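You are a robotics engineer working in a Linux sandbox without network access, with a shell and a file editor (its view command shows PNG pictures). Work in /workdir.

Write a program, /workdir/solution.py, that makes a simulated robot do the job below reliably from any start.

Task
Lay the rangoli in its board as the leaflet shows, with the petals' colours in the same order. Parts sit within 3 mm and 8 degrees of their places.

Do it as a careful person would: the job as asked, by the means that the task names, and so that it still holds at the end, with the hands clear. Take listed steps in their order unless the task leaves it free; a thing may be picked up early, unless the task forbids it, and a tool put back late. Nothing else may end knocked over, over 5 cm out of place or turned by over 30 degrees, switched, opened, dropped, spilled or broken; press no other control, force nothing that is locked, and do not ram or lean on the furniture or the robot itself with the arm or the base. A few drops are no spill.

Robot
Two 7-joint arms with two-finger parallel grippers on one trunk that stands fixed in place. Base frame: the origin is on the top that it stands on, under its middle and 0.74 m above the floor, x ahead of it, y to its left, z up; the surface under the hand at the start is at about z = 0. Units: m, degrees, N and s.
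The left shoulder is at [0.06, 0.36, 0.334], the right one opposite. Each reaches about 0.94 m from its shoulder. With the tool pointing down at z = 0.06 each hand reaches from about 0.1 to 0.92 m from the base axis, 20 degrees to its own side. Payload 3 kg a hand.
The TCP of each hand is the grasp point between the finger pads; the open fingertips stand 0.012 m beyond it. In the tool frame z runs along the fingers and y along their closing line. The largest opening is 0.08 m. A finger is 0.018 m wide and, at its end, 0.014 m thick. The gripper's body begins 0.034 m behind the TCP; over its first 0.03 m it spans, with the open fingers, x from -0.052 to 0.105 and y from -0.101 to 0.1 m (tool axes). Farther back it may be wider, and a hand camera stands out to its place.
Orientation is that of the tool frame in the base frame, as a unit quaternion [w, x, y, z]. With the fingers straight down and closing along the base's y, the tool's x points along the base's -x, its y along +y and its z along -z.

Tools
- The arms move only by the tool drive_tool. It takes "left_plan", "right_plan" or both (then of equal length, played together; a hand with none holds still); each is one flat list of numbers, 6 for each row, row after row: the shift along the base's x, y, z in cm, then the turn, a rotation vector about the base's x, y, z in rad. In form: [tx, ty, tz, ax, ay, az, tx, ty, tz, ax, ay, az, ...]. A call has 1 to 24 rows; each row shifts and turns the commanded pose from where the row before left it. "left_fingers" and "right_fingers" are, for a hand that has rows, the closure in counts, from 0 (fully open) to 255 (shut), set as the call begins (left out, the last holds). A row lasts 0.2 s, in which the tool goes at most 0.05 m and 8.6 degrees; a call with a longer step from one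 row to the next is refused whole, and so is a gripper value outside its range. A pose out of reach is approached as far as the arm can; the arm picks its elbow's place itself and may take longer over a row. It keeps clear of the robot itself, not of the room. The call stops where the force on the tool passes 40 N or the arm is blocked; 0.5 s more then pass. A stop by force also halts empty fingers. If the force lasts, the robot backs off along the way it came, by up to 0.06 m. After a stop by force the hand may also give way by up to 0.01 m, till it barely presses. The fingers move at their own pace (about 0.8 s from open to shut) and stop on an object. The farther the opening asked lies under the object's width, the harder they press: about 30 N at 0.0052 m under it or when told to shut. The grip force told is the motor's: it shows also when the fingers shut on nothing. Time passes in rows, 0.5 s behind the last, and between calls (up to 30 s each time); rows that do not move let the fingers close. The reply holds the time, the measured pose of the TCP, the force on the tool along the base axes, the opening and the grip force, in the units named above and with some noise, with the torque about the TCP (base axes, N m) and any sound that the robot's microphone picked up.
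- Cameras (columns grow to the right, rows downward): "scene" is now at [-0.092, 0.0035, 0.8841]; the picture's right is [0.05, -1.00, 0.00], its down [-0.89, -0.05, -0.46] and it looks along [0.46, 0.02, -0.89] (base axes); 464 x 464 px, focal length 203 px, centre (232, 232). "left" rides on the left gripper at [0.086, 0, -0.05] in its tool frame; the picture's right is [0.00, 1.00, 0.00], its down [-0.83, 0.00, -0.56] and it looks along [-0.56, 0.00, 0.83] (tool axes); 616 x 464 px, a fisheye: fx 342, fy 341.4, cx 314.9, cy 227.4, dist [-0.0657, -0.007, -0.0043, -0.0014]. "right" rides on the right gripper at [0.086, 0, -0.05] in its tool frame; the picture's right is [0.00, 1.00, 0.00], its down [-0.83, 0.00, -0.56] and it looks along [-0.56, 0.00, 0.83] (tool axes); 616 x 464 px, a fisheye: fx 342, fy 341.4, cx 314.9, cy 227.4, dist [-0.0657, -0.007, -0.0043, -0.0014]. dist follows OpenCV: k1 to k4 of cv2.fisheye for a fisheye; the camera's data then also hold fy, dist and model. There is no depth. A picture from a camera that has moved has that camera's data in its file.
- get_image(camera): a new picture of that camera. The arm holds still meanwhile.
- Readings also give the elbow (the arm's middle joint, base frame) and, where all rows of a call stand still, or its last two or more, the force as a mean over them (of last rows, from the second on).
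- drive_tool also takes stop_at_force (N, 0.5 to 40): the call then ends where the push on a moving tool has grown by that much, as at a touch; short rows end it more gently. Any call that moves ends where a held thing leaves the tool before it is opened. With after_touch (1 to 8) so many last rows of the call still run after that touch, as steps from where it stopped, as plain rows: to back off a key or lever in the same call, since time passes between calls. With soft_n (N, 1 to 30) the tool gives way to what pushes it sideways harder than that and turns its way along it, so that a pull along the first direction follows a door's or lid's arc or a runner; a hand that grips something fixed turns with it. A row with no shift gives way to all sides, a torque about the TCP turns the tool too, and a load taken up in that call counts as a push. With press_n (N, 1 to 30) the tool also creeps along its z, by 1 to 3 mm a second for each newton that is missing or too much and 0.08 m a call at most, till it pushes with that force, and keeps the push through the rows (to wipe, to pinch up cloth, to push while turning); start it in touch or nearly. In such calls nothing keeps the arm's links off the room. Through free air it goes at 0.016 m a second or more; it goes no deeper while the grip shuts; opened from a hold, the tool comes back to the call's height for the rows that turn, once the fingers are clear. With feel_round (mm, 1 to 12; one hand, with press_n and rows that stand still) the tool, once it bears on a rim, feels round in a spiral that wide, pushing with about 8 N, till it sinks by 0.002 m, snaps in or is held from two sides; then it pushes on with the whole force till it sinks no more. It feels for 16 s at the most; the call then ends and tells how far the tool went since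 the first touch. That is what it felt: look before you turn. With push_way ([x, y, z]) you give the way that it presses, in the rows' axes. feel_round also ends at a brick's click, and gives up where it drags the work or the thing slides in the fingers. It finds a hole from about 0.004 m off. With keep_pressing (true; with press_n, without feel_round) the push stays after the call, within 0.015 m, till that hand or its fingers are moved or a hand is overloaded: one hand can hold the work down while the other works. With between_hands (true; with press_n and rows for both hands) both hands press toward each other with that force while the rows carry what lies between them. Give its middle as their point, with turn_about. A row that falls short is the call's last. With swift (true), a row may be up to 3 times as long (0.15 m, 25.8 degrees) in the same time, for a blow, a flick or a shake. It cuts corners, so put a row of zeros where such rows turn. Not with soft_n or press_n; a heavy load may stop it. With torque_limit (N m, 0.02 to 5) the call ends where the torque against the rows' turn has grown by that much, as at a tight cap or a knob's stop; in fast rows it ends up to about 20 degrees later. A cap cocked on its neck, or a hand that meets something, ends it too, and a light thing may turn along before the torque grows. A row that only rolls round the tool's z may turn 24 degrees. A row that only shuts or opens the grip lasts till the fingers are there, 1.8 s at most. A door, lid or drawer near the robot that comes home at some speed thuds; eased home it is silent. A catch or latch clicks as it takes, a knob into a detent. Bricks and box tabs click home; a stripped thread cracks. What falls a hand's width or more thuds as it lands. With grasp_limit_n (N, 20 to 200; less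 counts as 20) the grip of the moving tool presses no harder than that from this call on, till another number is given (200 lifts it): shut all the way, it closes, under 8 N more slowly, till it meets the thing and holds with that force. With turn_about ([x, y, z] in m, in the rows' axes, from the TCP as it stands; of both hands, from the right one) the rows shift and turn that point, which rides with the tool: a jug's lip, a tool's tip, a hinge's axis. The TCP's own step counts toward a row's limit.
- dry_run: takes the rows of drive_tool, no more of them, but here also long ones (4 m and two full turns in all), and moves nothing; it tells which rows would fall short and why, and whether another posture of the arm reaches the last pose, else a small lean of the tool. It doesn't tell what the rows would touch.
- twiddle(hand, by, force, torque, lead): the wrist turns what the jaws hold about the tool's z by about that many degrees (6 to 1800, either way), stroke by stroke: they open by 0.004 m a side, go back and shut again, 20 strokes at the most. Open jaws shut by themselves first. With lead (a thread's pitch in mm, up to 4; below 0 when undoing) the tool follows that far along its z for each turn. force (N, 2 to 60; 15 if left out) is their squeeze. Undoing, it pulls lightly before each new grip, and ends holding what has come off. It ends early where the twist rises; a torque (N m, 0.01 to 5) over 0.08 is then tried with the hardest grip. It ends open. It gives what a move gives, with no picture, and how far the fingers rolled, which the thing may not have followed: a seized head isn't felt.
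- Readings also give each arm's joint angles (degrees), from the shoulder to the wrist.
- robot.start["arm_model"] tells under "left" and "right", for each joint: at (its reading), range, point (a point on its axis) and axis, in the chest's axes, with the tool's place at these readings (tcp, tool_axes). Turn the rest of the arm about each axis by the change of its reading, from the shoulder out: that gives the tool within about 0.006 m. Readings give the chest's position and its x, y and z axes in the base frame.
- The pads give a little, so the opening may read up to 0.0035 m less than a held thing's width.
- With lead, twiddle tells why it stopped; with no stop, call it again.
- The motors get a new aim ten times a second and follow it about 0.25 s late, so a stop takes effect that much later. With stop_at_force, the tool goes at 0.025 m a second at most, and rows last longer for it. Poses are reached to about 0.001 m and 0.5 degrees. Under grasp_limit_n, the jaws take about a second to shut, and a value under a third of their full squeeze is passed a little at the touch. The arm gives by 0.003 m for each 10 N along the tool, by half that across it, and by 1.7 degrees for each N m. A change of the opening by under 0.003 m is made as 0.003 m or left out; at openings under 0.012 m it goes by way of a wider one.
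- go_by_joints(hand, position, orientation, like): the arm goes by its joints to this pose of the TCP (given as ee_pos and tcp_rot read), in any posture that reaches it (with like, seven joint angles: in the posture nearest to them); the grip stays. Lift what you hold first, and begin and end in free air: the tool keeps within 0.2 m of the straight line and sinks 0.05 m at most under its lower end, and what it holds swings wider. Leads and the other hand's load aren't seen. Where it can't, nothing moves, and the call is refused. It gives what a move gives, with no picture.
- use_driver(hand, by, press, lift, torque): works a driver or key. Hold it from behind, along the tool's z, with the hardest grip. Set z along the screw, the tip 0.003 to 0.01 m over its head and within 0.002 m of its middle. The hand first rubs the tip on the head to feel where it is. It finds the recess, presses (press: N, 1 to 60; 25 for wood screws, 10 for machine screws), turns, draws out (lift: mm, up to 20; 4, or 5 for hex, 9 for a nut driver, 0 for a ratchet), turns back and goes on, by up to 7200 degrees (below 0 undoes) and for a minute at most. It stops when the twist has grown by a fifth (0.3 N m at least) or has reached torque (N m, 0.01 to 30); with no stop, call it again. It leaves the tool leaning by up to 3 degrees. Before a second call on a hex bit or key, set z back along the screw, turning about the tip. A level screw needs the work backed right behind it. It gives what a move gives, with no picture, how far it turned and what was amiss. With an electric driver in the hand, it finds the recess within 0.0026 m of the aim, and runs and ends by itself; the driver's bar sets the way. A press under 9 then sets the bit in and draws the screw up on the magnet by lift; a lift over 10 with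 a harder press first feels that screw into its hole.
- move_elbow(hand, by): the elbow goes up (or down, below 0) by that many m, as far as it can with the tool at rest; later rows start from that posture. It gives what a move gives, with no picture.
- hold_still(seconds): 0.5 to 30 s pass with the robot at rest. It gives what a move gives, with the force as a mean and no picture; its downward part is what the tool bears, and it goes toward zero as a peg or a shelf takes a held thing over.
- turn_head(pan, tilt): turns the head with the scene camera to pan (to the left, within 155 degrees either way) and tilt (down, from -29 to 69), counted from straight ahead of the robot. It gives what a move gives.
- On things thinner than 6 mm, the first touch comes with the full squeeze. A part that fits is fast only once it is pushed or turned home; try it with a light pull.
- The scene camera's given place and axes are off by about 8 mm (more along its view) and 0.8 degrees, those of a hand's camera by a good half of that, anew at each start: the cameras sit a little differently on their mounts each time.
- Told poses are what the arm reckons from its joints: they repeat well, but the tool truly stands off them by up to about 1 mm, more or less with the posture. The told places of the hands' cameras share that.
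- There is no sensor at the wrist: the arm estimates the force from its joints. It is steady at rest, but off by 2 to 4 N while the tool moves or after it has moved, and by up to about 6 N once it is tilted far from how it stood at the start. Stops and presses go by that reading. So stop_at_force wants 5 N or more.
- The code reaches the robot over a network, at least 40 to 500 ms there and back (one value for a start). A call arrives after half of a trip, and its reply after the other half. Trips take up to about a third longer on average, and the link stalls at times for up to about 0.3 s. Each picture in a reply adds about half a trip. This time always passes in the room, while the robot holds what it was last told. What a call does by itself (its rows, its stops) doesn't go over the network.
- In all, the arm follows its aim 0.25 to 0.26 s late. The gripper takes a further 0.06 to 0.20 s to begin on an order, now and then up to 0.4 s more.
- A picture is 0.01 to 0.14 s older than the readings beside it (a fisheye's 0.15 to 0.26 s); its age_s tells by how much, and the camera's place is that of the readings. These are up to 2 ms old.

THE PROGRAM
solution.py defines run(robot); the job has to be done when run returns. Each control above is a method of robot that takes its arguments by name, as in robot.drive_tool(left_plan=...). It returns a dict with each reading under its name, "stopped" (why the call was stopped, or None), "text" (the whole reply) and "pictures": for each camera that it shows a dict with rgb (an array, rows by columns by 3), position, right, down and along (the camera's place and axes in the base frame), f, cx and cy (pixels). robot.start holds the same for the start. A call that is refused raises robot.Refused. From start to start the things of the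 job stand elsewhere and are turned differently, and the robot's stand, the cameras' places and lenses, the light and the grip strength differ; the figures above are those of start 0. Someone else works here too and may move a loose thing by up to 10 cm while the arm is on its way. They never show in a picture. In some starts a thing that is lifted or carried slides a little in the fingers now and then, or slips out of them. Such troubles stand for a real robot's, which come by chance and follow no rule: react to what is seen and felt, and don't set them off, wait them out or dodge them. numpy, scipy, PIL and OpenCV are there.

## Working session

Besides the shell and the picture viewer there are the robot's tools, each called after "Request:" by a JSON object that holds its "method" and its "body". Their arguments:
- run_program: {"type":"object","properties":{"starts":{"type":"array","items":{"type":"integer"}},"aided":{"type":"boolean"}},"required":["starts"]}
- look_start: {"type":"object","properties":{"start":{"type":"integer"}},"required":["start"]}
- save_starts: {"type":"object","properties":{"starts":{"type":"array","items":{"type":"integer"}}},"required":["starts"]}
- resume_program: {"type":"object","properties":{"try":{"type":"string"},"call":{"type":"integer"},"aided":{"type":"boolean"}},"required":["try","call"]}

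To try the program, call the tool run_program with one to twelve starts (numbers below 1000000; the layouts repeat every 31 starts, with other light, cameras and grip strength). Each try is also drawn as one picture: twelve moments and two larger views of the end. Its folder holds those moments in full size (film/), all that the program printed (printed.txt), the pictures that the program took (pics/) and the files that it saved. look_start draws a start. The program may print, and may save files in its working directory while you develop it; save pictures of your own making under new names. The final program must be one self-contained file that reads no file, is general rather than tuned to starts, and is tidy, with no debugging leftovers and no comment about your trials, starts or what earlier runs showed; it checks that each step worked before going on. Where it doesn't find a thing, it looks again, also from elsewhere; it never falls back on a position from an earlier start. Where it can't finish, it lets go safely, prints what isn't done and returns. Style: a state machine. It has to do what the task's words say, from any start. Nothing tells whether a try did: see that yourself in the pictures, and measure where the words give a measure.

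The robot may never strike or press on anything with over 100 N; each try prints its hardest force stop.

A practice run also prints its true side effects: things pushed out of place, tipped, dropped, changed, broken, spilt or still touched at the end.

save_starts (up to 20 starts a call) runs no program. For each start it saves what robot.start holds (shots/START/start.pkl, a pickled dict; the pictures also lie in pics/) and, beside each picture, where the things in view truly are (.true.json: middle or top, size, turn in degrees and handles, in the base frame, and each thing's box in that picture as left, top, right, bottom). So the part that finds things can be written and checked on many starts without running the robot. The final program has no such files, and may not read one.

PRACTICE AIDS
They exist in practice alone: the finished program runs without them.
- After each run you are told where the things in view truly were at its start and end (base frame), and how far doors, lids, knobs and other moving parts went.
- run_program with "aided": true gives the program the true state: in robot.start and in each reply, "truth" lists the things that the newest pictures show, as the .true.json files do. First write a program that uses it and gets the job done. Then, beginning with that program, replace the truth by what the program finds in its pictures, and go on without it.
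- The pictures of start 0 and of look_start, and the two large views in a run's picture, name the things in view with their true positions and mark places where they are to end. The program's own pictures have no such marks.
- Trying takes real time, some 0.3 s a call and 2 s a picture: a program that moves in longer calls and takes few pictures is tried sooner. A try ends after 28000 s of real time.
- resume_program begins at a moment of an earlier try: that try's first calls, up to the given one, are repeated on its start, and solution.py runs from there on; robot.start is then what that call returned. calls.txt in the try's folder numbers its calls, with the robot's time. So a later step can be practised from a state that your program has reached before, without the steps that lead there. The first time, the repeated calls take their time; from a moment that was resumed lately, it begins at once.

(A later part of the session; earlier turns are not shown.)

```bash
cd /workdir; cat src/i_job.py
```

```text
# ---------------------------------------------------------------- the job

MOST_SETBACKS, MOST_SURVEYS = 60, 5
ANY_SIDE, THREE_SIDES = range(0, 360, 30), (range(0, 120, 30), range(120, 240, 30), range(240, 360, 30))
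STEEP, ASLANT = (25, 10, -5), (-10, 0, 10, 25)      # tilts of the tool for a look; at 25 degrees it is straight down


class GiveUp(Exception):
    pass


class Job:
    """The state machine. Each state is a method that returns the next one.

    stand_back -> find_board -> calibrate -> read_leaflet -> survey -> choose, and then for each part
    approach -> descend -> grasp -> bring -> align -> lower -> release -> check -> choose; at the end
    inspect -> finish. Where no grip has room, descend -> drag -> check draws the part out first.
    A step that has not worked leads back to choose, if need be by way of missed, divert or dropped. For a part
    that is lacking, choose leads to search, examine or survey.
    """

    def __init__(self, robot):
        self.arms, self.world = Arms(robot), World()
        self.planner = Planner(self.world, self.arms.joints, self.arms.can_take)
        self.cameras = {hand: (np.eye(4), 1) for hand in HANDS}
        self.hand = "right"                 # the one at work; the other is parked
        self.slots = []
        self.spots = self.bare = None       # places round the board, and which of them have been seen bare
        self.errand = None
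        self.holding = False                # whether the errand's part is in the fingers
        self.grip = None                    # the tool in that part's frame
        self.target = None                  # the tool pose that sets it down
        self.catches = 0                    # how often it has caught on something on the way down
        self.shift = np.zeros(2)            # of its aim, away from where it has caught
        self.doubt = None                   # a place that wants another look
        self.looks = []                     # the pictures of the last survey or search
        self.setbacks = self.surveys = 0

    def run(self):
        state = self.stand_back
        while state:
            try:
                state = state()
            except (GiveUp, self.arms.robot.Refused) as trouble:
                print(f"Giving up: {trouble}")
                state = None if state == self.finish else self.finish

    def setback(self, what, then):
        print(what)
        self.setbacks += 1
        if self.setbacks > MOST_SETBACKS:
            raise GiveUp("too many setbacks")
        return then

    # ------------------------------------------------------------ moving and looking

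    def rise(self, hand, height):
        """Takes a hand straight up, if it is lower than that."""
        aim = self.arms.aim[hand]
        if aim[2, 3] < height - 0.002:
            self.arms.drive(hand, (raised(aim, height - aim[2, 3]), 0.12))

    def back_off(self, top, way=UP):
        """Takes the working hand back up the way that it has come down."""
        self.arms.drive(self.hand, (raised(self.arms.aim[self.hand], 0.03, way), 0.1), (top, 0.12))

    def travel(self, hand, goal, load=None):
        """Brings an arm into a posture, after parking the other. Returns whether it got there."""
        if hand != self.hand:
            if not self.travel(self.hand, PARKED):
                return False
            self.hand = hand
        for lift in (0, 0.05):
            self.rise(hand, self.arms.aim[hand][2, 3] + lift)
            route = self.planner.route(hand, goal, self.arms.width(hand), load)
            if route and all(self.arms.swing(hand, joints) for joints in route):
                return True
            if self.holding and self.arms.reading["stopped"]:
                break
        return False

    def visit(self, target, distance, yaws=ANY_SIDE, tilts=STEEP, hands=HANDS):
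        """Brings the camera of the nearest hand that can to where it looks at a target."""
        for hand in sorted(hands, key=lambda hand: np.linalg.norm(target - SHOULDER[hand]) - 0.2 * (hand == self.hand)):
            joints = self.planner.viewpoint(hand, target, distance, yaws, tilts)
            if joints is not None and self.travel(hand, joints):
                return True
        return False

    def picture(self):
        return self.arms.view(self.hand).correct(*self.cameras[self.hand])

    def follow_board(self, view):
        """The board as this picture shows it, or None. If it has been moved, so have the parts on it."""
        world = self.world
        board = measure_board(view, world.board)
        if board is None:
            board = locate_board(view, world.board, 0.12)
        slack = 0.002 + 0.016 * np.linalg.norm(view.place - world.board[:3, 3])
        if board is not None and np.abs(carry(board, BOARD_DOTS) - carry(world.board, BOARD_DOTS))[:, :2].max() > slack:
            print("The board has been moved")
            for part in world.parts:
                if apart(part.frame, world.board) < BOARD_RADIUS:
                    part.frame = levelled(board) @ np.linalg.inv(world.board) @ part.frame
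            world.board = levelled(board)
        return board

    def observe(self, view=None):
        """Brings the world up to date with a picture. Returns the parts that it shows."""
        view, world = view or self.picture(), self.world
        if apart(view.tool, world.board) < BOARD_RADIUS:
            board = self.follow_board(view)
            if board is not None:
                view.frame = world.board @ np.linalg.inv(board) @ view.frame
        mug = spot_mug(view, world)
        if mug is not None:
            world.mug = mug
        self.bare |= looks_bare(view, world, self.spots)
        before = list(world.parts)
        seen = recognise(view, world)
        discover(view, world, kinds_of(self.open_slots()), seen)
        for part in before:
            if part not in world.parts and any(slot.takes(part) for slot in self.lacking()):
                self.doubt = part.frame
        return seen

    def unconfirmed(self, slots):
        """Looks at the board, from here and then from other sides. Returns the slots that no picture shows filled."""
        world = self.world
        for yaws in (None, *THREE_SIDES):
            places = [world.board @ slot.on_board for slot in slots]
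            if slots and (yaws is None or self.visit((0.4 * world.board + 0.6 * places[0])[:3, 3], 0.2, yaws, ASLANT)):
                for part in world.parts:
                    if any(slot.takes(part) and apart(part.frame, place) < 0.01 for slot, place in zip(slots, places)):
                        part.seen_from = np.inf
                for part in self.observe():
                    for slot in [slot for slot in slots if slot.holds(part, world.board)]:
                        part.frame, part.seen_from = world.board @ slot.on_board, 0
                        slots = [other for other in slots if other is not slot]
        return slots

    def measure_grip(self, view):
        """Notes how the held part sits in the fingers. Returns whether that is well enough to lay it."""
        expected = view.tool @ np.linalg.inv(self.grip)
        held = fit_held(view, self.errand.part, expected)
        if held is None:
            return False
        if self.catches:
            tipped = (held - expected)[:2, 2]           # a rim pushes up the side that meets it
            self.shift += 0.001 * tipped / max(np.linalg.norm(tipped), 0.04)
        self.grip = np.linalg.inv(held) @ view.tool
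        off = self.errand.pick.grip.on_part @ np.linalg.inv(self.grip)
        return lean_of(off) < 7 and -0.0045 < off[2, 3] < 0.002 and np.linalg.norm(off[:2, 3]) < 0.005

    def is_empty(self):
        """Whether the part has left the fingers."""
        if self.arms.reading["stopped"]:
            self.arms.wait(0.5)
        return self.arms.width(self.hand) < EMPTY_WIDTH

    # ------------------------------------------------------------ what is left to do

    def open_slots(self):
        return [slot for slot in self.slots if not any(slot.holds(part, self.world.board) for part in self.world.parts)]

    def loose_parts(self):
        return [part for part in self.world.parts if not any(slot.holds(part, self.world.board) for slot in self.slots)]

    def lacking(self):
        """The slots of whose kind too few parts are known."""
        return [slot for slot in self.slots
                if sum(map(slot.takes, self.world.parts)) < sum(map(slot.takes, self.slots))]

    # ------------------------------------------------------------ states: getting to know the table

    def stand_back(self):
        for hand in HANDS:
            self.rise(hand, 0.36)
        for hand in HANDS:
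            self.hand = hand
            if not self.travel(hand, PARKED):
                raise GiveUp(f"the {hand} arm cannot get out of the way")
        return self.find_board

    def overviews(self):
        """Pictures of the whole table: from the head, then from high above with the hands."""
        yield self.arms.view("scene")
        for pan in (0, 35, -35):
            self.arms.robot.turn_head(pan=pan, tilt=62)
            yield self.arms.view("scene")
        for x, y in grid((0.3, 0.5), (0.2, -0.2)):
            if self.visit(np.array([x, y, 0]), 0.55):
                yield self.picture()

    def find_board(self):
        world = self.world
        for view in self.overviews():
            if world.board is None:
                world.board = spot_board(view, pose(x=0.4), 0.45)
            if world.leaflet is None:
                world.leaflet = spot_leaflet(view, pose(x=0.55), (0.2, 0.5, 0, 24))
            if world.board is not None and world.leaflet is not None:
                world.unknown_below = MUG_HEIGHT + 0.01
                spots = spread_of((0.38, 0.38, 0), (0.02, 0.02, 1))
                self.spots = spots[np.linalg.norm(spots, axis=1) < 0.38] + world.board[:3, 3]
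                self.bare = np.zeros(len(self.spots), bool)
                return self.calibrate
        raise GiveUp("the board or the leaflet is not to be seen")

    def calibrate(self):
        """Looks at the board from several sides and slants with each hand, to learn where its camera truly sits."""
        world = self.world
        for hand in HANDS:
            views = []
            heading = np.degrees(np.arctan2(*(world.board[:3, 3] - SHOULDER[hand])[1::-1]))
            for distance, turn, tilts in ((0.3, 180, STEEP), (0.25, 90, ASLANT), (0.22, -20, STEEP), (0.25, 0, ASLANT),
                                          (0.3, 45, STEEP), (0.25, 135, ASLANT), (0.3, -60, STEEP), (0.35, 90, STEEP)):
                yaws = heading + MIRROR[hand] * turn + np.array([0, 30, -30])
                if len(views) < 4 and self.visit(world.board[:3, 3], distance, yaws, tilts, [hand]):
                    view = self.picture()
                    board = locate_board(view, world.board, 0.12)
                    if board is not None:
                        views = [(other, seen) for other, seen in views if apart(seen, board) < 0.03] + [(view, board)]
                        world.board = levelled(board)
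            if len(views) < 2:
                return self.setback(f"The {hand} hand has had no good look at the board", self.calibrate)
            mount, world.board = calibrate(views, world.board)
            self.cameras[hand] = mount, colour_gains(views)
        return self.read_leaflet

    def read_leaflet(self):
        world = self.world
        for distance, turn in ((0.22, 0), (0.26, 25), (0.26, -25), (0.32, 0), (0.18, 0)):
            target = carry(world.leaflet @ PAGE, PANELS[-1:, :3] * [1, 1, 0])[0]
            if self.visit(target, distance, yaw_of(world.leaflet) + turn + np.array([0, 25, -25]), (-20, -5)):
                view = self.picture()
                leaflet = spot_leaflet(view, world.leaflet, (0.1, 0.1, 0, 8))
                if leaflet is not None:
                    world.leaflet, self.slots = leaflet, read_design(view, leaflet) or []
                if self.slots:
                    world.board = world.board @ pose(yaw=-60 * round((yaw_of(world.board) + 30 - yaw_of(leaflet)) / 60))
                    print("The leaflet's petals, anticlockwise:", ", ".join(slot.colour for slot in self.slots[2:]))
                    return self.survey
        raise GiveUp("the leaflet cannot be read")

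    def survey(self):
        """Looks over the table from above, each time from where most of it is still unseen."""
        world, arms = self.world, self.arms
        self.surveys += 1
        if self.surveys > MOST_SURVEYS:
            raise GiveUp("a part is missing or out of reach")
        cells = grid(np.arange(0.03, 0.72, 0.025), np.arange(-0.85, 0.86, 0.025), [0.01])
        cells = cells[(np.linalg.norm(cells - world.board[:3, 3], axis=1) < 0.66)
                      & (to_trunk(cells) > 0.015) & (world.to_leaflet(cells) > 0.015)]
        unseen, height = np.ones(len(cells), bool), 0.36 - 0.03 * self.surveys
        world.parts, self.looks = [part for part in world.parts if not part.tumbled], []
        for part in self.loose_parts():
            part.seen_from = np.inf
        for hand, share in ((self.hand, cells[:, 1] * MIRROR[self.hand] < 0), (OTHER[self.hand], True)):
            lookouts = np.reshape(self.planner.lookouts(hand, height), (-1, 7))
            nearest_first = lookouts[np.argsort(joint_distance(lookouts, arms.joints(hand)))]
            if not any(self.travel(hand, joints) for joints in nearest_first[:3]):
                continue
            view = self.picture()
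            mount = np.linalg.inv(view.tool) @ view.frame
            covers = np.array([overlooks(view, world, cells, tool_pose(hand, joints) @ mount) for joints in lookouts])
            while True:
                if view:
                    self.observe(view)
                    self.looks.append(view)
                    unseen &= ~overlooks(view, world, cells, view.frame)
                gains = (covers & unseen & share).sum(1)
                best = (gains / (1 + 0.3 * joint_distance(lookouts, arms.joints(hand)))).argmax()
                if gains[best] < 4:
                    break
                covers[best] = False
                view = self.travel(hand, lookouts[best]) and self.picture()
        world.unknown_below = 0
        self.planner.failed.clear()
        print("To be laid:", ", ".join(map(str, self.loose_parts())))
        return self.choose

    def search(self):
        """Looks round a doubtful place; from further sides as long as a part is lacking."""
        target = levelled(self.doubt, 0.01)[:3, 3]
        self.looks = []
        for yaws, tilts in ((ANY_SIDE, STEEP), *((yaws, ASLANT) for yaws in THREE_SIDES)):
            if self.visit(target, 0.25, yaws, tilts):
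                self.looks.append(self.picture())
                self.observe(self.looks[-1])
                if not self.lacking():
                    break
        self.doubt = None
        return self.choose

    def examine(self):
        """A lacking part may have tumbled. Where its colour has shown, it is looked at from three sides."""
        looks, self.looks, world = self.looks, [], self.world
        for shape, colour in kinds_of(self.lacking()):
            for place in odd_places(looks, world, shape, colour):
                if (shape, colour) not in kinds_of(self.lacking()):
                    break
                views = [self.picture() for yaws in THREE_SIDES if self.visit(place, 0.2, yaws, ASLANT)]
                for view in views:
                    self.observe(view)
                if len(views) > 1 and (shape, colour) in kinds_of(self.lacking()):
                    part = fit_tumbled(views, world, shape, colour, place)
                    if part:
                        print(f"The {part} has tumbled")
                        world.parts.append(part)
        return self.choose

    # ------------------------------------------------------------ states: laying one part

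    def best_errand(self, parts, slots):
        """The best way to lay one of some parts; else to bring it, or what hems it in, to where it can be taken."""
        planner, spots = self.planner, self.spots[self.bare, :2]
        errand = cheapest(planner.laying(part, slots, self.hand) for part in parts)
        if errand and errand.cost > AWKWARD:
            return cheapest([errand, planner.shifting(errand.part, self.open_slots(), spots)])
        errand = errand or cheapest(planner.shifting(part, self.open_slots(), spots) for part in parts)
        loose, far_spots = self.loose_parts(), spots[to_posts(self.spots[self.bare], posts_of(parts)) > 0.1]
        gaps = {other: gap_between(other, parts) + 0.025 * (other not in loose) for other in self.world.parts
                if other not in parts and (other in loose or not other.shape.round)}
        for other in sorted(gaps, key=gaps.get):
            if not errand and gaps[other] < 0.055:
                errand = planner.shifting(other, self.open_slots(), far_spots)
        return errand or cheapest(map(planner.dragging, parts))

    def choose(self):
        """Picks the next errand. Stray parts go first, the topmost of them; then the parts in the leaflet's order."""
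        open_slots, loose = self.open_slots(), self.loose_parts()
        if self.doubt is not None:
            return self.search
        if not open_slots:
            return self.inspect
        if self.looks and self.lacking():
            return self.examine
        due = [slot for slot in open_slots if slot.shape is open_slots[0].shape]
        strays = [part for part in loose if part.tumbled or self.world.on_board(part)]
        strays.sort(key=lambda part: -part.posts()[0, 3])
        tasks = [([part], due if len(strays) < 2 else []) for part in strays]
        tasks.append(([part for part in loose if part not in strays and any(slot.takes(part) for slot in due)], due))
        self.errand = next(filter(None, (self.best_errand(*task) for task in tasks)), None)
        return self.approach if self.errand else self.survey

    def approach(self):
        """Goes to above the part and makes sure from close by that it lies as expected."""
        errand, part = self.errand, self.errand.part
        if not self.travel(errand.hand, errand.pick_joints):
            self.planner.failed.append((errand.hand, errand.pick.top, errand.pick_joints))
            return self.setback(f"The hand cannot get to the {part}", self.choose)
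        self.looks = []
        if part.tumbled:
            return self.descend
        expected, was_loose, part.seen_from = part.frame, part in self.loose_parts(), np.inf
        if part not in self.observe():
            self.world.parts = [other for other in self.world.parts if other is not part]
            self.planner.failed.append((errand.hand, errand.pick.top, errand.pick_joints))
            self.doubt = expected if self.lacking() else None
            return self.setback(f"The {part} is not where it was", self.choose)
        if was_loose and part not in self.loose_parts():
            return self.setback(f"The {part} lies in its place already", self.choose)
        errand.pick = self.planner.pick_reach(errand.hand, part, errand.pick.grip)
        if errand.pick is None or apart(part.frame, expected) > 0.012:
            return self.setback(f"The {part} has to be taken in another way", self.choose)
        return self.descend

    def descend(self):
        """Feels its way down to the part."""
        arms, hand, pick = self.arms, self.hand, self.errand.pick
        over, near, pick.top = raised(pick.tool, 0.03, pick.way), raised(pick.tool, 0.016, pick.way), arms.aim[hand]
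        if not arms.in_reach(hand, over, near, pick.tool):
            self.planner.failed.append((hand, pick.tool, arms.joints(hand)))
            return self.setback(f"The hand cannot get down to the {self.errand.part}", self.choose)
        arms.drive(hand, (over, 0.025), (near, 0.025), (pick.tool, 0.015), feeling=True, opening=pick.opening)
        if arms.tool(hand)[2, 3] > pick.tool[2, 3] + 0.003:
            return self.missed
        return self.grasp if pick.grip.width else self.drag

    def grasp(self):
        arms, hand, part, pick = self.arms, self.hand, self.errand.part, self.errand.pick
        arms.fingers(hand, 0)
        narrowest = EMPTY_WIDTH if part.tumbled else part.shape.width - 0.007
        if not narrowest < arms.width(hand) < pick.grip.width + 0.005:
            arms.fingers(hand, pick.opening)
            return self.missed
        self.holding, self.grip, self.catches, self.shift = True, pick.grip.on_part, 0, np.zeros(2)
        self.world.parts.remove(part)
        self.back_off(pick.top, pick.way)
        return self.bring

    def missed(self):
        part, pick = self.errand.part, self.errand.pick
        self.back_off(pick.top, pick.way)
        self.planner.failed.append((self.hand, pick.tool, self.arms.joints(self.hand)))
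        if part.tumbled:
            self.world.parts.remove(part)
        self.doubt = part.frame
        return self.setback(f"The fingers have not got hold of the {part}", self.choose)

    def drag(self):
        """Draws a part out of a corner where no grip has room, with the fingertips on its top."""
        arms, hand, errand, part = self.arms, self.hand, self.errand, self.errand.part
        self.planner.failed.append((hand, errand.pick.tool, arms.joints(hand)))
        arms.wipe(hand, (errand.goal - part.frame)[:3, 3])
        part.frame, part.seen_from = errand.goal, np.inf
        self.rise(hand, CARRY_HEIGHT)
        arms.fingers(hand, FULL_OPENING / 2)
        return self.check

    def bring(self):
        """Carries the part to above its goal."""
        errand, grip = self.errand, self.errand.pick.grip
        load = errand.part.balls()
        load[:, :3] = carry(np.linalg.inv(grip.on_part), load[:, :3])
        for _ in range(4):
            if self.is_empty():
                return self.dropped
            joints, reach = self.planner.hover(self.hand, errand.part, grip, errand.goal)
            if reach is None:
                break
            if self.travel(self.hand, joints, load):
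                self.target = reach.tool
                if not errand.slot:
                    self.grip = grip.on_part
                return self.align if errand.slot else self.lower
            if not self.is_empty():
                self.planner.failed.append((self.hand, reach.top, joints))
        return self.setback(f"There is no way to bring the {errand.part} to its place", self.divert)

    def align(self):
        """Measures the held part and its slot in one picture, and so where the tool has to go."""
        errand, part, world = self.errand, self.errand.part, self.world
        view = self.picture()
        well_held, board = self.measure_grip(view), self.follow_board(view)
        if not well_held:
            self.arms.wait(0.5)
        if self.is_empty():
            return self.dropped
        if board is None:
            self.doubt = world.board
            return self.setback("The board is not to be seen", self.divert)
        if not well_held:
            return self.setback(f"The {part} has slid in the fingers", self.divert)
        goal, errand.goal = board @ errand.slot.on_board, world.board @ errand.slot.on_board
        dish = part.shape is LIGHT and fit_part(view, DISH, "red", (board @ pose(z=BOARD_TOP))[None], LYING)
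        if dish:
            goal[:3, 3] += 0.7 * ((dish.frame @ pose(z=DISH_FLOOR)) - goal)[:3, 3]
        if part.shape.round:
            goal = goal @ pose(yaw=yaw_of(view.tool @ np.linalg.inv(self.grip)) - yaw_of(goal))
        elif part.shape is SMALL:
            goal = goal @ pose(x=-0.0005)               # its tip has the least room in the pocket
        self.target = pose(*self.shift) @ goal @ self.grip
        if apart(self.target, view.tool) > 0.035:
            return self.setback("The place has moved", self.bring)
        return self.lower

    def lower(self):
        """Feels its way down with the part. If that catches on a rim, it is lifted and measured once more."""
        arms, hand, target, errand = self.arms, self.hand, self.target, self.errand
        top = arms.aim[hand]
        if not arms.in_reach(hand, raised(target, 0.04), target):
            self.planner.failed.append((hand, target, arms.joints(hand)))
            return self.setback(f"The hand cannot get down with the {errand.part}", self.bring)
        if arms.drive(hand, (raised(target, 0.045), 0.1), (raised(target, 0.025 if errand.slot else 0.04), 0.1)):
            arms.drive(hand, (raised(target, 0.012), 0.025), (raised(target, 0.007), 0.02), (target, 0.006),
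                       feeling=True)
        short = arms.tool(hand)[2, 3] - target[2, 3]
        if self.is_empty():
            return self.dropped
        if short < (0.0013 if errand.slot else 0.03 if self.catches else 0.008):
            return self.release
        self.back_off(top)
        self.catches += 1
        return self.setback(f"The {errand.part} has caught on something",
                            self.align if errand.slot and self.catches < 3 else self.divert)

    def release(self):
        arms, hand, part = self.arms, self.hand, self.errand.part
        part.frame, part.seen_from = self.target @ np.linalg.inv(self.grip), np.inf
        arms.fingers(hand, arms.width(hand) + 0.008)
        self.holding = False
        if not part.tumbled:
            self.world.parts.append(part)
        self.rise(hand, max(CARRY_HEIGHT, arms.aim[hand][2, 3] + 0.06))
        return self.check

    def check(self):
        part, slot = self.errand.part, self.errand.slot
        if slot is None:
            if part not in self.observe():
                self.doubt = part.frame
            return self.setback(f"The {part} has been set aside for a better grip", self.choose)
        if self.unconfirmed([slot]):
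            return self.setback(f"The {slot} is not seen to lie right", self.choose)
        print(f"Laid: the {slot}")
        return self.choose

    def divert(self):
        """Gives up the errand's goal for a free spot on the table, or for where the part has come from."""
        errand, part = self.errand, self.errand.part
        self.planner.mishaps.append((self.hand, errand.goal @ errand.pick.grip.on_part))
        if not errand.slot:
            self.bare &= np.linalg.norm(self.spots - errand.goal[:3, 3], axis=1) > 0.08
        spots = self.planner.spots_for(part, self.spots[self.bare, :2], self.hand, [self.hand], errand.goal[:2, 3])
        held = self.arms.aim[self.hand] @ np.linalg.inv(errand.pick.grip.on_part)
        standing = errand.goal if part.tumbled else levelled(held)
        for goal in [moved_to(standing, spot, turn) for turn in (0, 45, -45) for spot in spots] + [part.frame]:
            if apart(goal, errand.goal) > 0.01 and self.planner.hover(self.hand, part, errand.pick.grip, goal)[1]:
                errand.goal, errand.slot = goal, None
                return self.bring
        raise GiveUp(f"there is no place to put the {part} down")

    def dropped(self):
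        self.holding, self.doubt = False, self.arms.tool(self.hand)
        self.rise(self.hand, CARRY_HEIGHT)
        self.arms.fingers(self.hand, FULL_OPENING)
        return self.setback(f"The {self.errand.part} has slipped out of the fingers", self.choose)

    # ------------------------------------------------------------ states: the end

    def inspect(self):
        """A last look at all the parts but the dish, which the tea light hides."""
        self.visit(self.world.board[:3, 3], 0.2)
        for slot in self.unconfirmed(self.slots[1:]):
            print(f"The {slot} is not seen to lie right")
        return self.setback("The rangoli has to be mended", self.choose) if self.open_slots() else self.finish

    def finish(self):
        arms, hand = self.arms, self.hand
        if self.holding:
            arms.drive(hand, (raised(arms.aim[hand], 0.015 - arms.aim[hand][2, 3]), 0.025), feeling=True)
            arms.fingers(hand, arms.width(hand) + 0.008)
            self.holding = False
        self.rise(hand, CARRY_HEIGHT)
        self.travel(hand, PARKED)
        undone = ", ".join(map(str, self.open_slots())) if self.slots else "all of the rangoli"
        print(f"Not laid: {undone}" if undone else "The rangoli is laid")


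def run(robot):
    Job(robot).run()
```

```bash
cd /workdir; cat src/e_planner.py
```

```text
# ---------------------------------------------------------------- planning

CARRY_HEIGHT = 0.10         # of the tool, over the table and over the board
LOOK_ABOVE = 0.05           # the last look at a part is taken this far above its grip
COLUMN_LEEWAY = 0.007       # so far into KEEP_OUT, the controller may still let a hand go
TRAVEL_GAP = 0.012          # kept on top of the margins while the arm goes by its joints
AWKWARD = 7.5               # from this cost on, it may be better to set a part aside and take it anew
PICKING_PLAYS = (0.009, 0.006, 0.004, 0.0025)       # between each open finger and the part
RIGHTING_TILTS = (0, 15, -15, 30, -28, 45, 55)
FLATTEST_RUB = 43
PARKED = np.array([28.0, -22.0, -82.0, 112.0, -22.0, 70.0, -45.0])


@dataclass(eq=False)
class Grip:
    on_part: np.ndarray     # the tool in the part's frame
    width: float            # 0 if the shut fingers are to drag the part
    cost: float


@dataclass(eq=False)
class Reach:
    """A tool pose at the table, with the postures that stand above it and can go down to it."""
    grip: Grip
    tool: np.ndarray
    way: np.ndarray         # back from there, for a unit of height
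    top: np.ndarray
    opening: float
    joints: np.ndarray
    costs: np.ndarray


@dataclass(eq=False)
class Errand:
    """A part, the hand and grip that take it, and where it goes: a slot or a free spot."""
    part: Part
    hand: str
    pick: Reach
    pick_joints: np.ndarray
    goal: np.ndarray
    slot: Slot
    cost: float


def tips_below(tilt):
    """How far the fingertips' lowest corner lies under the TCP."""
    return FINGERTIP * np.cos(np.radians(tilt)) + FINGER_HALF_WIDTH * abs(np.sin(np.radians(tilt)))


def grip_at(shape, yaw, tilt, bare, offset=0.0, cost=0.0):
    """A grip at a part's waist, or offset along the pads, that leaves so much of its foot bare."""
    waist = pose(x=shape.waist, yaw=yaw) @ pose(x=offset)
    outline = carry(np.linalg.inv(waist), shape.outline())
    pinched = outline[np.abs(outline[:, 0]) < FINGER_HALF_WIDTH + 0.002, 1]
    height = bare + tips_below(tilt) * (1 - 0.004 * abs(tilt) * (shape is not LIGHT))
    place = pose(y=(pinched.min() + pinched.max()) / 2, z=height)
    return Grip(waist @ place @ pose(pitch=tilt) @ DOWNWARD, np.ptp(pinched), cost + abs(tilt) / 9)


@cache
def laying_grips(shape):
    """Groups of grips that serve to lay a part; a round part may change its grip within a group."""
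    if shape.round:
        return [[grip_at(shape, yaw, tilt, shape.bare) for yaw in range(0, 360, 15)]
                for tilt in ((0,) if shape is LIGHT else (0, 15, -15))]
    return [[grip_at(shape, yaw, tilt, shape.bare, 0.002 * np.cos(np.radians(yaw)))]
            for tilt in (0, 15, -15) for yaw in (0, 180)]


@cache
def shifting_grips(shape):
    """Groups of grips that serve to move a part out of a tight place, the safest first."""
    groups = []
    for tilt in (0, -15, 15, -24, -30, 30, 45):
        for offset in (0, -0.005, 0.005, 0.009 * np.sign(tilt))[:4 if abs(tilt) > 20 else 3]:
            grips = [grip_at(shape, yaw, tilt, 0.005, offset,
                             200 * abs(offset) + (0 if shape.round else min(abs(wrap(yaw, 180)) / 10, 4)))
                     for yaw in range(0, 360, 10)]
            groups += [grips] if shape.round else [[grip] for grip in grips]
    return sorted(groups, key=lambda group: group[0].cost)


@cache
def dragging_grips(shape):
    """Poses of the shut fingers, just clear of a part, from which they can draw it towards the hand.

    Up to FLATTEST_RUB, their pads can rub on its top. Tilted further, they hook over its far edge or the dish's rim.
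    """
    grips = []
    for tilt, yaw in grid((30, -32, FLATTEST_RUB, -38) + (52, 58, 64) * (shape is not LIGHT), range(0, 360, 8)):
        waist, side = pose(x=shape.waist, yaw=yaw), np.sign(tilt)
        if tilt <= FLATTEST_RUB:
            touch, beyond = side * {DISH: 0.022, LIGHT: 0.014}.get(shape, 0.003), 0
        else:
            outline = carry(np.linalg.inv(waist), shape.outline())
            touch, beyond = 0.018 if shape is DISH else outline[np.abs(outline[:, 1]) < 0.014, 0].min(), 0.004
        tool = waist @ pose(touch, 0, shape.height + 0.0015, pitch=tilt) @ DOWNWARD
        grips.append(Grip(tool @ pose(side * FINGER_HALF_WIDTH, 0, beyond - FINGERTIP), 0, 0))
    return grips


def pinches_of(part):
    """Ways to close level jaws on a part that lies anyhow: by its walls or by its faces.

    Each is a level pose midway between the jaws, their width, how far above that pose they find a hold, and a cost.
    """
    shape, hull = part.shape, carry(part.frame, part.shape.hull())
    wall = abs(part.frame[2, 2]) * shape.height / 2
    pinches = [(pose(shape.waist * abs(np.cos(np.radians(yaw))), 0, shape.height / 2, yaw), wall,
                0 if shape.round else 3 * bool(yaw % 90)) for yaw in range(0, 360, 15 if shape.round else 30)]
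    if shape is not LIGHT:
        pinches += [(pose(shape.waist / 2, 0, shape.height / 2, roll=roll), shape.width / 3, 0) for roll in (90, -90)]
    for pinch, hold, cost in pinches:
        middle, closing = (part.frame @ pinch)[:3, 3], (part.frame @ pinch)[:3, 1]
        if abs(closing[2]) < (0.15 if shape.round and hold == wall else 0.72):
            level = pose(*middle, yaw=np.degrees(np.arctan2(-closing[0], closing[1])))
            across = carry(np.linalg.inv(level), hull)[:, 1]
            width = np.ptp(across)
            yield (level @ pose(y=across.min() + width / 2), width, hold - abs(closing[2]) * width / 2,
                   cost + 4 * abs(closing[2]) + 20 * width)


def righted(shape, grip, tilt):
    """The pose of a held part just over the table when the tool has this tilt, and the cost of letting it go there."""
    tool = pose(pitch=tilt) @ DOWNWARD
    frame, balls = tool @ np.linalg.inv(grip.on_part), hand_balls(grip.width)
    part_low = carry(frame, shape.hull())[:, 2].min()
    low = min(part_low, (carry(tool, balls[:, :3])[:, 2] - balls[:, 3]).min() - 0.0035)
    on_end = 0 if shape.round else abs(frame[2, 0])
    turns_left = np.interp(lean_of(frame), (0, 30, 70, 100, 125, 180), (0, 0.2, 0.9, 1.1, 1.9, 2.1))
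    return raised(frame, -low), 10 * turns_left + abs(tilt) / 30 + 150 * (part_low - low) + 2 * on_end


def alike(first, second):
    return apart(first, second) < 0.02 and np.abs(first - second)[:3, :3].max() < 0.2


def cheapest(errands):
    return min(filter(None, errands), key=lambda errand: errand.cost, default=None)


class Planner:
    def __init__(self, world, joints_of, can_take):
        self.world = world
        self.joints_of = joints_of
        self.can_take = can_take    # asks the controller whether a hand may be at a pose at all
        self.failed = []            # hand, tool pose and posture that the robot could not take
        self.mishaps = []           # hand and tool pose with which a part could not be laid
        self.random = np.random.default_rng(0)

    def free_postures(self, hand, tool, other_joints=PARKED):
        joints = postures(hand, tool)
        failed = [posture for name, other, posture in self.failed if name == hand and alike(other, tool)]
        for failed_joints in failed:
            joints = joints[joint_distance(joints, failed_joints) > 0.4 * len(failed) ** 2]
        joints = joints[np.argsort(awkwardness(joints))[:60]]
        return joints[self.world.arm_gap(hand, joints, other_joints) > 0]

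    def reach(self, hand, grip, tool, way, above, plays, without):
        """How the hand gets down to a tool pose, with the first finger play that has room; or None."""
        if np.linalg.norm(tool[:2, 3] - SHOULDER[hand][:2]) > 0.93:
            return None
        descent = np.array([raised(tool, by, way) for by in (0, 0.012, above - 0.02)])
        for play in plays:
            opening, leeway = min(grip.width + 2 * play, FULL_OPENING), COLUMN_LEEWAY * (play == plays[-1])
            if self.world.hand_gap(descent, hand_balls(opening), without, leeway).min() >= 0:
                break
        else:
            return None
        low = self.free_postures(hand, tool)
        if not len(low):
            return None
        aside = np.vstack([np.zeros(3), circle(TRAVEL_GAP + 0.001, 0, 12)])
        tops = pose(*aside.T) @ raised(tool, above, way)
        top = tops[np.minimum(self.world.hand_gap(tops, hand_balls(opening), without), TRAVEL_GAP).argmax()]
        high = self.free_postures(hand, top)
        if not len(high):
            return None
        step = joint_distance(high[:, None], low[None])
        costs = awkwardness(high) + (awkwardness(low) + 4 * step + 1e3 * (step > 0.3)).min(1)
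        best = np.argsort(costs)[:8]
        best = best[costs[best] < 1e3]
        squeeze = max(0.02 - column_gap(tool, hand_balls(opening)), 0)
        if not len(best) or (squeeze and not self.can_take(hand, tool, opening)):
            return None
        mishaps = sum(name == hand and alike(other, tool) for name, other in self.mishaps)
        extra = 150 * (plays[0] - play) + 75 * squeeze + 1.5 * mishaps
        return Reach(grip, tool, way, top, opening, high[best], costs[best] / 2 + extra)

    def pick_reach(self, hand, part, grip):
        """The hand comes straight down; by a column, where there is less room higher up, along its fingers."""
        tool, way, above = part.frame @ grip.on_part, UP, LOOK_ABOVE
        along, balls = tool[:3, 2] / tool[2, 2], hand_balls(grip.width)
        if column_gap(tool, balls) < min(0.02, column_gap(raised(tool, above, along), balls) - 0.005):
            way, above = along, LOOK_ABOVE + 0.02
        return self.reach(hand, grip, tool, way, above, PICKING_PLAYS if grip.width else (0,), [part])

    def place_reach(self, hand, part, grip, goal):
        tool = goal @ grip.on_part
        beneath = [other for other in self.world.parts if other.shape is DISH and apart(other.frame, goal) < 0.01]
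        above = max(CARRY_HEIGHT - tool[2, 3], 0.06)
        return self.reach(hand, grip, tool, UP, above, (0.004, 0.002), (part, *beneath))

    def hover(self, hand, part, grip, goal):
        """The best posture above a goal from which a held part can be set down there, and its reach."""
        best, best_cost = (None, None), np.inf
        for turn in range(0, 360, 5) if part.shape.round or part.tumbled else (0,):
            reach = self.place_reach(hand, part, grip, moved_to(goal, goal[:2, 3], turn))
            if reach:
                costs = reach.costs + joint_distance(reach.joints, self.joints_of(hand))
                if costs.min() < best_cost:
                    best, best_cost = (reach.joints[costs.argmin()], reach), costs.min()
        return best

    def errands(self, part, hand, groups, goals):
        """For each group of grips and each goal (pose, slot), the cheapest errand if there is one."""
        for group in groups:
            picks = [reach for grip in group if (reach := self.pick_reach(hand, part, grip))]
            if not picks:
                continue
            for goal, slot in goals:
                best = None
                for place in filter(None, (self.place_reach(hand, part, grip, goal) for grip in group)):
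                    for pick in picks:
                        costs = (pick.costs + 0.3 * joint_distance(pick.joints, self.joints_of(hand))
                                 + (place.costs + joint_distance(pick.joints[:, None], place.joints[None])).min(1))
                        if best is None or costs.min() + pick.grip.cost < best.cost:
                            best = Errand(part, hand, pick, pick.joints[costs.argmin()], goal, slot,
                                          costs.min() + pick.grip.cost)
                if best:
                    yield best

    def laying(self, part, slots, working_hand):
        """The best errand that takes the part straight to one of the slots, or None."""
        goals = [(self.world.board @ slot.on_board, slot) for slot in slots if slot.takes(part) and not part.tumbled]
        best = None
        for group in laying_grips(part.shape):
            for hand in HANDS:
                change = 0.8 * (hand != working_hand)
                if best is None or best.cost > group[0].cost + change:
                    for errand in self.errands(part, hand, [group], goals):
                        errand.cost += change
                        if best is None or errand.cost < best.cost:
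                            best = errand
        return best

    def shifting(self, part, slots, spots):
        """The best errand that takes the part to a free spot, or None. Its cost includes laying it from there."""
        if part.tumbled or self.world.on_board(part):
            return self.righting(part, spots)

        @cache
        def laying_cost(x, y, yaw):
            frame, part.frame = part.frame, pose(x, y, yaw=yaw)
            errand = self.laying(part, slots, None)
            part.frame = frame
            return errand.cost if errand else np.inf

        layers = [hand for hand in HANDS if any(
            self.place_reach(hand, part, grip, self.world.board @ slot.on_board)
            for slot in slots if slot.takes(part) for group in laying_grips(part.shape) for grip in group)]
        if not layers:
            return None
        spots = {hand: self.spots_for(part, spots, hand, layers, part.frame[:2, 3]) for hand in HANDS}
        yaws = yaw_of(part.frame) + np.array([0] if part.shape.round else [0, 45, -45, 90, -90])
        best, tries = None, 0
        for group in shifting_grips(part.shape):
            if best and (best.cost < group[0].cost + 5 or tries > 5):
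                break
            for hand in HANDS:
                goals = [(pose(*spot, yaw=yaw), None) for spot in spots[hand] for yaw in yaws]
                errands = sorted(self.errands(part, hand, [group], goals), key=lambda errand: errand.cost)
                tries += bool(errands)
                for errand in errands:
                    if best is None or errand.cost + 1.5 < best.cost:
                        errand.cost += laying_cost(*errand.goal[:2, 3], yaw_of(errand.goal))
                        if errand.cost < (best.cost if best else np.inf):
                            best = errand
        return best

    def dragging(self, part):
        """The best errand that drags a standing part over the table to where it has more room, or None."""
        if part.tumbled or self.world.on_board(part):
            return None
        world, posts = self.world, part.posts()
        pulls = np.vstack([circle(length, 0, 24) for length in (0.04, 0.07)])
        swept = posts[:, :3] * [1, 1, 0.5] + np.linspace(0, 1, 8)[:, None, None, None] * pulls[:, None]
        to_tall, to_low = ((distance - posts[:, 2]).min(-1) for distance in (
            np.minimum(to_trunk(swept), world.to_tall(swept)), world.to_low(swept, [part])))
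        gaps, room = np.minimum(to_tall, to_low), np.minimum(to_tall, 0.08) + np.minimum(to_low, 0.025)
        gains = np.where(gaps.min(0) >= np.minimum(gaps[0], 0.005), room[-1] - room[0], 0)
        for grip in dragging_grips(part.shape):
            lean = -(part.frame @ grip.on_part)[:3, 2] * [1, 1, 0]
            towards_hand = pulls @ lean > 0.87 * np.linalg.norm(pulls, axis=1) * np.linalg.norm(lean)
            goals = [(pose(*pulls[i]) @ part.frame, None) for i in np.argsort(-gains)
                     if towards_hand[i] and gains[i] > 0.012]
            for hand in HANDS if goals else ():
                for errand in self.errands(part, hand, [[grip]], goals[:3]):
                    tools = np.linspace(errand.pick.tool, errand.goal @ grip.on_part, 6)
                    if world.hand_gap(tools, hand_balls(0), [part], COLUMN_LEEWAY).min() >= 0:
                        return errand
        return None

    def righting_grips(self, part):
        """For each pinch, tilt and place along the pads, the lowest grips for which there is room."""
        hull = carry(part.frame, part.shape.hull()[::4])
        for level, width, hold, cost in pinches_of(part):
            for tilt, aside in grid(RIGHTING_TILTS, (0, 0.004, -0.004, 0.008, -0.008)):
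                lifts = np.arange(0, max(hold + tips_below(tilt) - 0.002, 0.001), 0.002)
                tools = level @ pose(x=aside, z=lifts, pitch=tilt) @ DOWNWARD
                under_palm = carry(np.linalg.inv(tools), hull)[..., 2].min(1) > -PALM_DEPTH
                free = [under_palm & (self.world.hand_gap(tools, hand_balls(width + 2 * play), [part]) >= 0)
                        for play in (PICKING_PLAYS[1], PICKING_PLAYS[-1])]
                for lowest in {some.argmax() for some in free if some.any()}:
                    yield Grip(np.linalg.inv(part.frame) @ tools[lowest], width,
                               cost + abs(tilt) / 30 + 150 * lifts[lowest] + 300 * abs(aside))

    def righting(self, part, spots):
        """The best errand that takes a part from anyhow to a free spot, turned as far upright as one grip allows."""
        spots = {hand: self.spots_for(part, spots, hand, [hand], part.frame[:2, 3]) for hand in HANDS}
        choices = [(grip, *righted(part.shape, grip, tilt))
                   for grip in self.righting_grips(part) for tilt in RIGHTING_TILTS]
        errands = []
        for grip, frame, cost in sorted(choices, key=lambda choice: choice[0].cost + choice[2]):
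            for hand in HANDS:
                goals = [(moved_to(frame, spot, turn), None) for spot in spots[hand][:2] for turn in range(0, 360, 45)]
                errand = cheapest(self.errands(part, hand, [[grip]], goals))
                if errand:
                    errand.cost += cost
                    errands.append(errand)
            if len(errands) > 8:
                break
        return cheapest(errands)

    def spots_for(self, part, spots, hand, next_hands, near):
        """A few bare spots with room for the fingers, near a place and at an easy distance from the arms."""
        points = np.column_stack([spots, np.full(len(spots), 0.012)])
        posts = posts_of(other for other in self.world.parts if other is not part)
        posts.append((*self.world.board[:2, 3], BOARD_RADIUS - 0.005, 1))
        room = np.minimum(to_posts(points, posts), self.world.to_tall(points) - 0.06)
        to_arm = {name: np.linalg.norm(spots - SHOULDER[name][:2], axis=1) for name in HANDS}
        strain = {name: 4 * np.clip(np.abs(to_arm[name] - 0.52) - 0.17, 0, None) for name in HANDS}
        cost = (np.linalg.norm(spots - near, axis=1) + 8 * np.clip(0.075 - room, 0, None)
                + strain[hand] + 2 * np.min([strain[name] for name in next_hands], 0)
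                + 6 * np.clip(0.27 - np.minimum(*to_arm.values()), 0, None))
        usable = (room > part.shape.length / 2 + 0.018) & (to_trunk(points) > 0.14)
        chosen = []
        for spot in spots[usable][np.argsort(cost[usable])]:
            if len(chosen) < 4 and all(np.linalg.norm(spot - other) > 0.1 for other in chosen):
                chosen.append(spot)
        return chosen

    def viewpoint(self, hand, target, distance, yaws, tilts):
        """The best posture whose camera has the target in the clear middle of its picture, or None."""
        best, best_cost = None, np.inf
        for rank, tilt in enumerate(tilts):
            for yaw in yaws:
                tool = pose(*target, yaw=yaw, pitch=tilt) @ DOWNWARD @ pose(*-(CAMERA_ON_TOOL + distance * SIGHT_LINE))
                if self.world.hand_gap(tool, hand_balls(FULL_OPENING)) > 0.02:
                    joints = self.free_postures(hand, tool)
                    costs = awkwardness(joints) + joint_distance(joints, self.joints_of(hand)) + 0.4 * rank
                    if len(joints) and costs.min() < best_cost:
                        best, best_cost = joints[costs.argmin()], costs.min()
        return best

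    def lookouts(self, hand, height):
        """Easy postures all round an arm's column from which its camera looks down."""
        found = []
        for azimuth, radius in grid(np.arange(-110, 111, 22), (0.3, 0.42, 0.56)):
            for yaw, tilt in ((180, 25), (180, 0), (0, 0), (90, 10), (-90, 10)):
                tool = (pose(*SHOULDER[hand][:2], yaw=azimuth) @ pose(x=radius, z=height, yaw=yaw, pitch=tilt)
                        @ DOWNWARD @ pose(*-CAMERA_ON_TOOL))
                over_table = tool[0, 3] > -0.05 and abs(tool[1, 3]) < 0.8
                if over_table and self.world.hand_gap(tool, hand_balls(FULL_OPENING)) > 0.02:
                    found += [joints for joints in self.free_postures(hand, tool)[:1] if awkwardness(joints) < 1.2]
        return found

    def route(self, hand, goal, opening, load=None):
        """Postures from the present one to the goal, with free straight ways in joint space between them.

        load: balls of a held part in the tool frame. It is carried low and level where that can be done.
        """
        start, other = self.joints_of(hand), self.joints_of(OTHER[hand])
        balls = hand_balls(opening) if load is None else np.vstack([hand_balls(opening), load])
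        ends = tool_pose(hand, np.array([start, goal]))

        def slack(joints):
            return np.stack([self.world.arm_gap(hand, joints, other),
                             self.world.hand_gap(tool_pose(hand, joints), balls) - TRAVEL_GAP], -1)

        allowed = np.minimum(slack(np.array([start, goal])).min(0) - 0.001, 0)

        def free(joints):
            return (slack(joints) >= allowed).all(-1)

        def way(first, second):
            return np.linspace(first, second, int(np.abs(second - first).max() / 2) + 3)

        direct = way(start, goal)
        if free(direct).all() and (load is None or tool_pose(hand, direct)[:, 2, 3].max() < ends[:, 2, 3].max() + 0.04):
            return [goal]
        for spread in (0, 18, 40):
            nodes = self.waypoints(hand, start, goal, spread)
            nodes = np.vstack([start, goal, nodes[free(nodes)]])
            lengths = joint_distance(nodes[:, None], nodes[None])
            costs = lengths + 0.1
            if load is not None:
                tool = tool_pose(hand, nodes)
                burden = 8 * np.clip(tool[:, 2, 3] - CARRY_HEIGHT, 0, None) + 3 * (1 + tool[:, 2, 2])
                costs += lengths * (burden[:, None] + burden[None] + lengths)
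            path = self.shortest_path(nodes, costs, lambda i, j: (slack(way(nodes[i], nodes[j])) - allowed).min(-1))
            if path:
                return list(nodes[path[1:]])
        return None

    @staticmethod
    def shortest_path(nodes, costs, slack_along):
        """From node 0 to node 1. Ways are tried only when they lie on the best path that is left."""
        checked, spans = set(), nodes[None] - nodes[:, None]
        for _ in range(200):
            before = dijkstra(costs, indices=1, return_predecessors=True)[1]
            if before[0] < 0:
                break
            path = [0]
            while path[-1] != 1:
                path.append(before[path[-1]])
            for i, j in zip(path, path[1:]):
                slack = np.zeros(1) if (i, j) in checked else slack_along(i, j)
                if slack.min() < 0:
                    blocked = (nodes[i] + spans[i, j] * slack.argmin() / (len(slack) - 1) - nodes)[:, None]
                    share = np.clip((blocked * spans).sum(-1) / ((spans ** 2).sum(-1) + 1e-9), 0, 1)
                    costs[joint_distance(share[..., None] * spans, blocked) < -0.7 * slack.min()] = 0
                    costs[i, j] = costs[j, i] = 0
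                    break
                checked.add((i, j))
            else:
                return path
        return None

    def waypoints(self, hand, start, goal, spread):
        """Postures near the straight way between two others: swung round the column, raised, or scattered."""
        column = SHOULDER[hand][:2]
        ends = tool_pose(hand, np.array([start, goal]))[:, :3, 3]
        offsets = ends[:, :2] - column
        polar = np.column_stack([np.linalg.norm(offsets, axis=1), np.arctan2(offsets[:, 1], offsets[:, 0]), ends[:, 2]])
        nodes = []
        for share in np.linspace(0, 1, 7):
            between = start + share * (goal - start)
            tool = tool_pose(hand, between)
            radius, azimuth, height = polar[0] + share * (polar[1] - polar[0])
            for out, up in grid((0, -0.1, 0.05, 0.15), (0, 0.04, 0.12, 0.28)):
                tool[:3, 3] = *(column + (radius + out) * np.array([np.cos(azimuth), np.sin(azimuth)])), height + up
                joints = postures(hand, tool)
                if len(joints):
                    nodes.append(joints[joint_distance(joints, between).argmin()])
        if spread:
            nodes += list(np.linspace(start, goal, 250) + self.random.normal(0, spread, (250, 7)))
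        return np.clip(np.reshape(nodes, (-1, 7)), JOINT_LOW, JOINT_HIGH)
```

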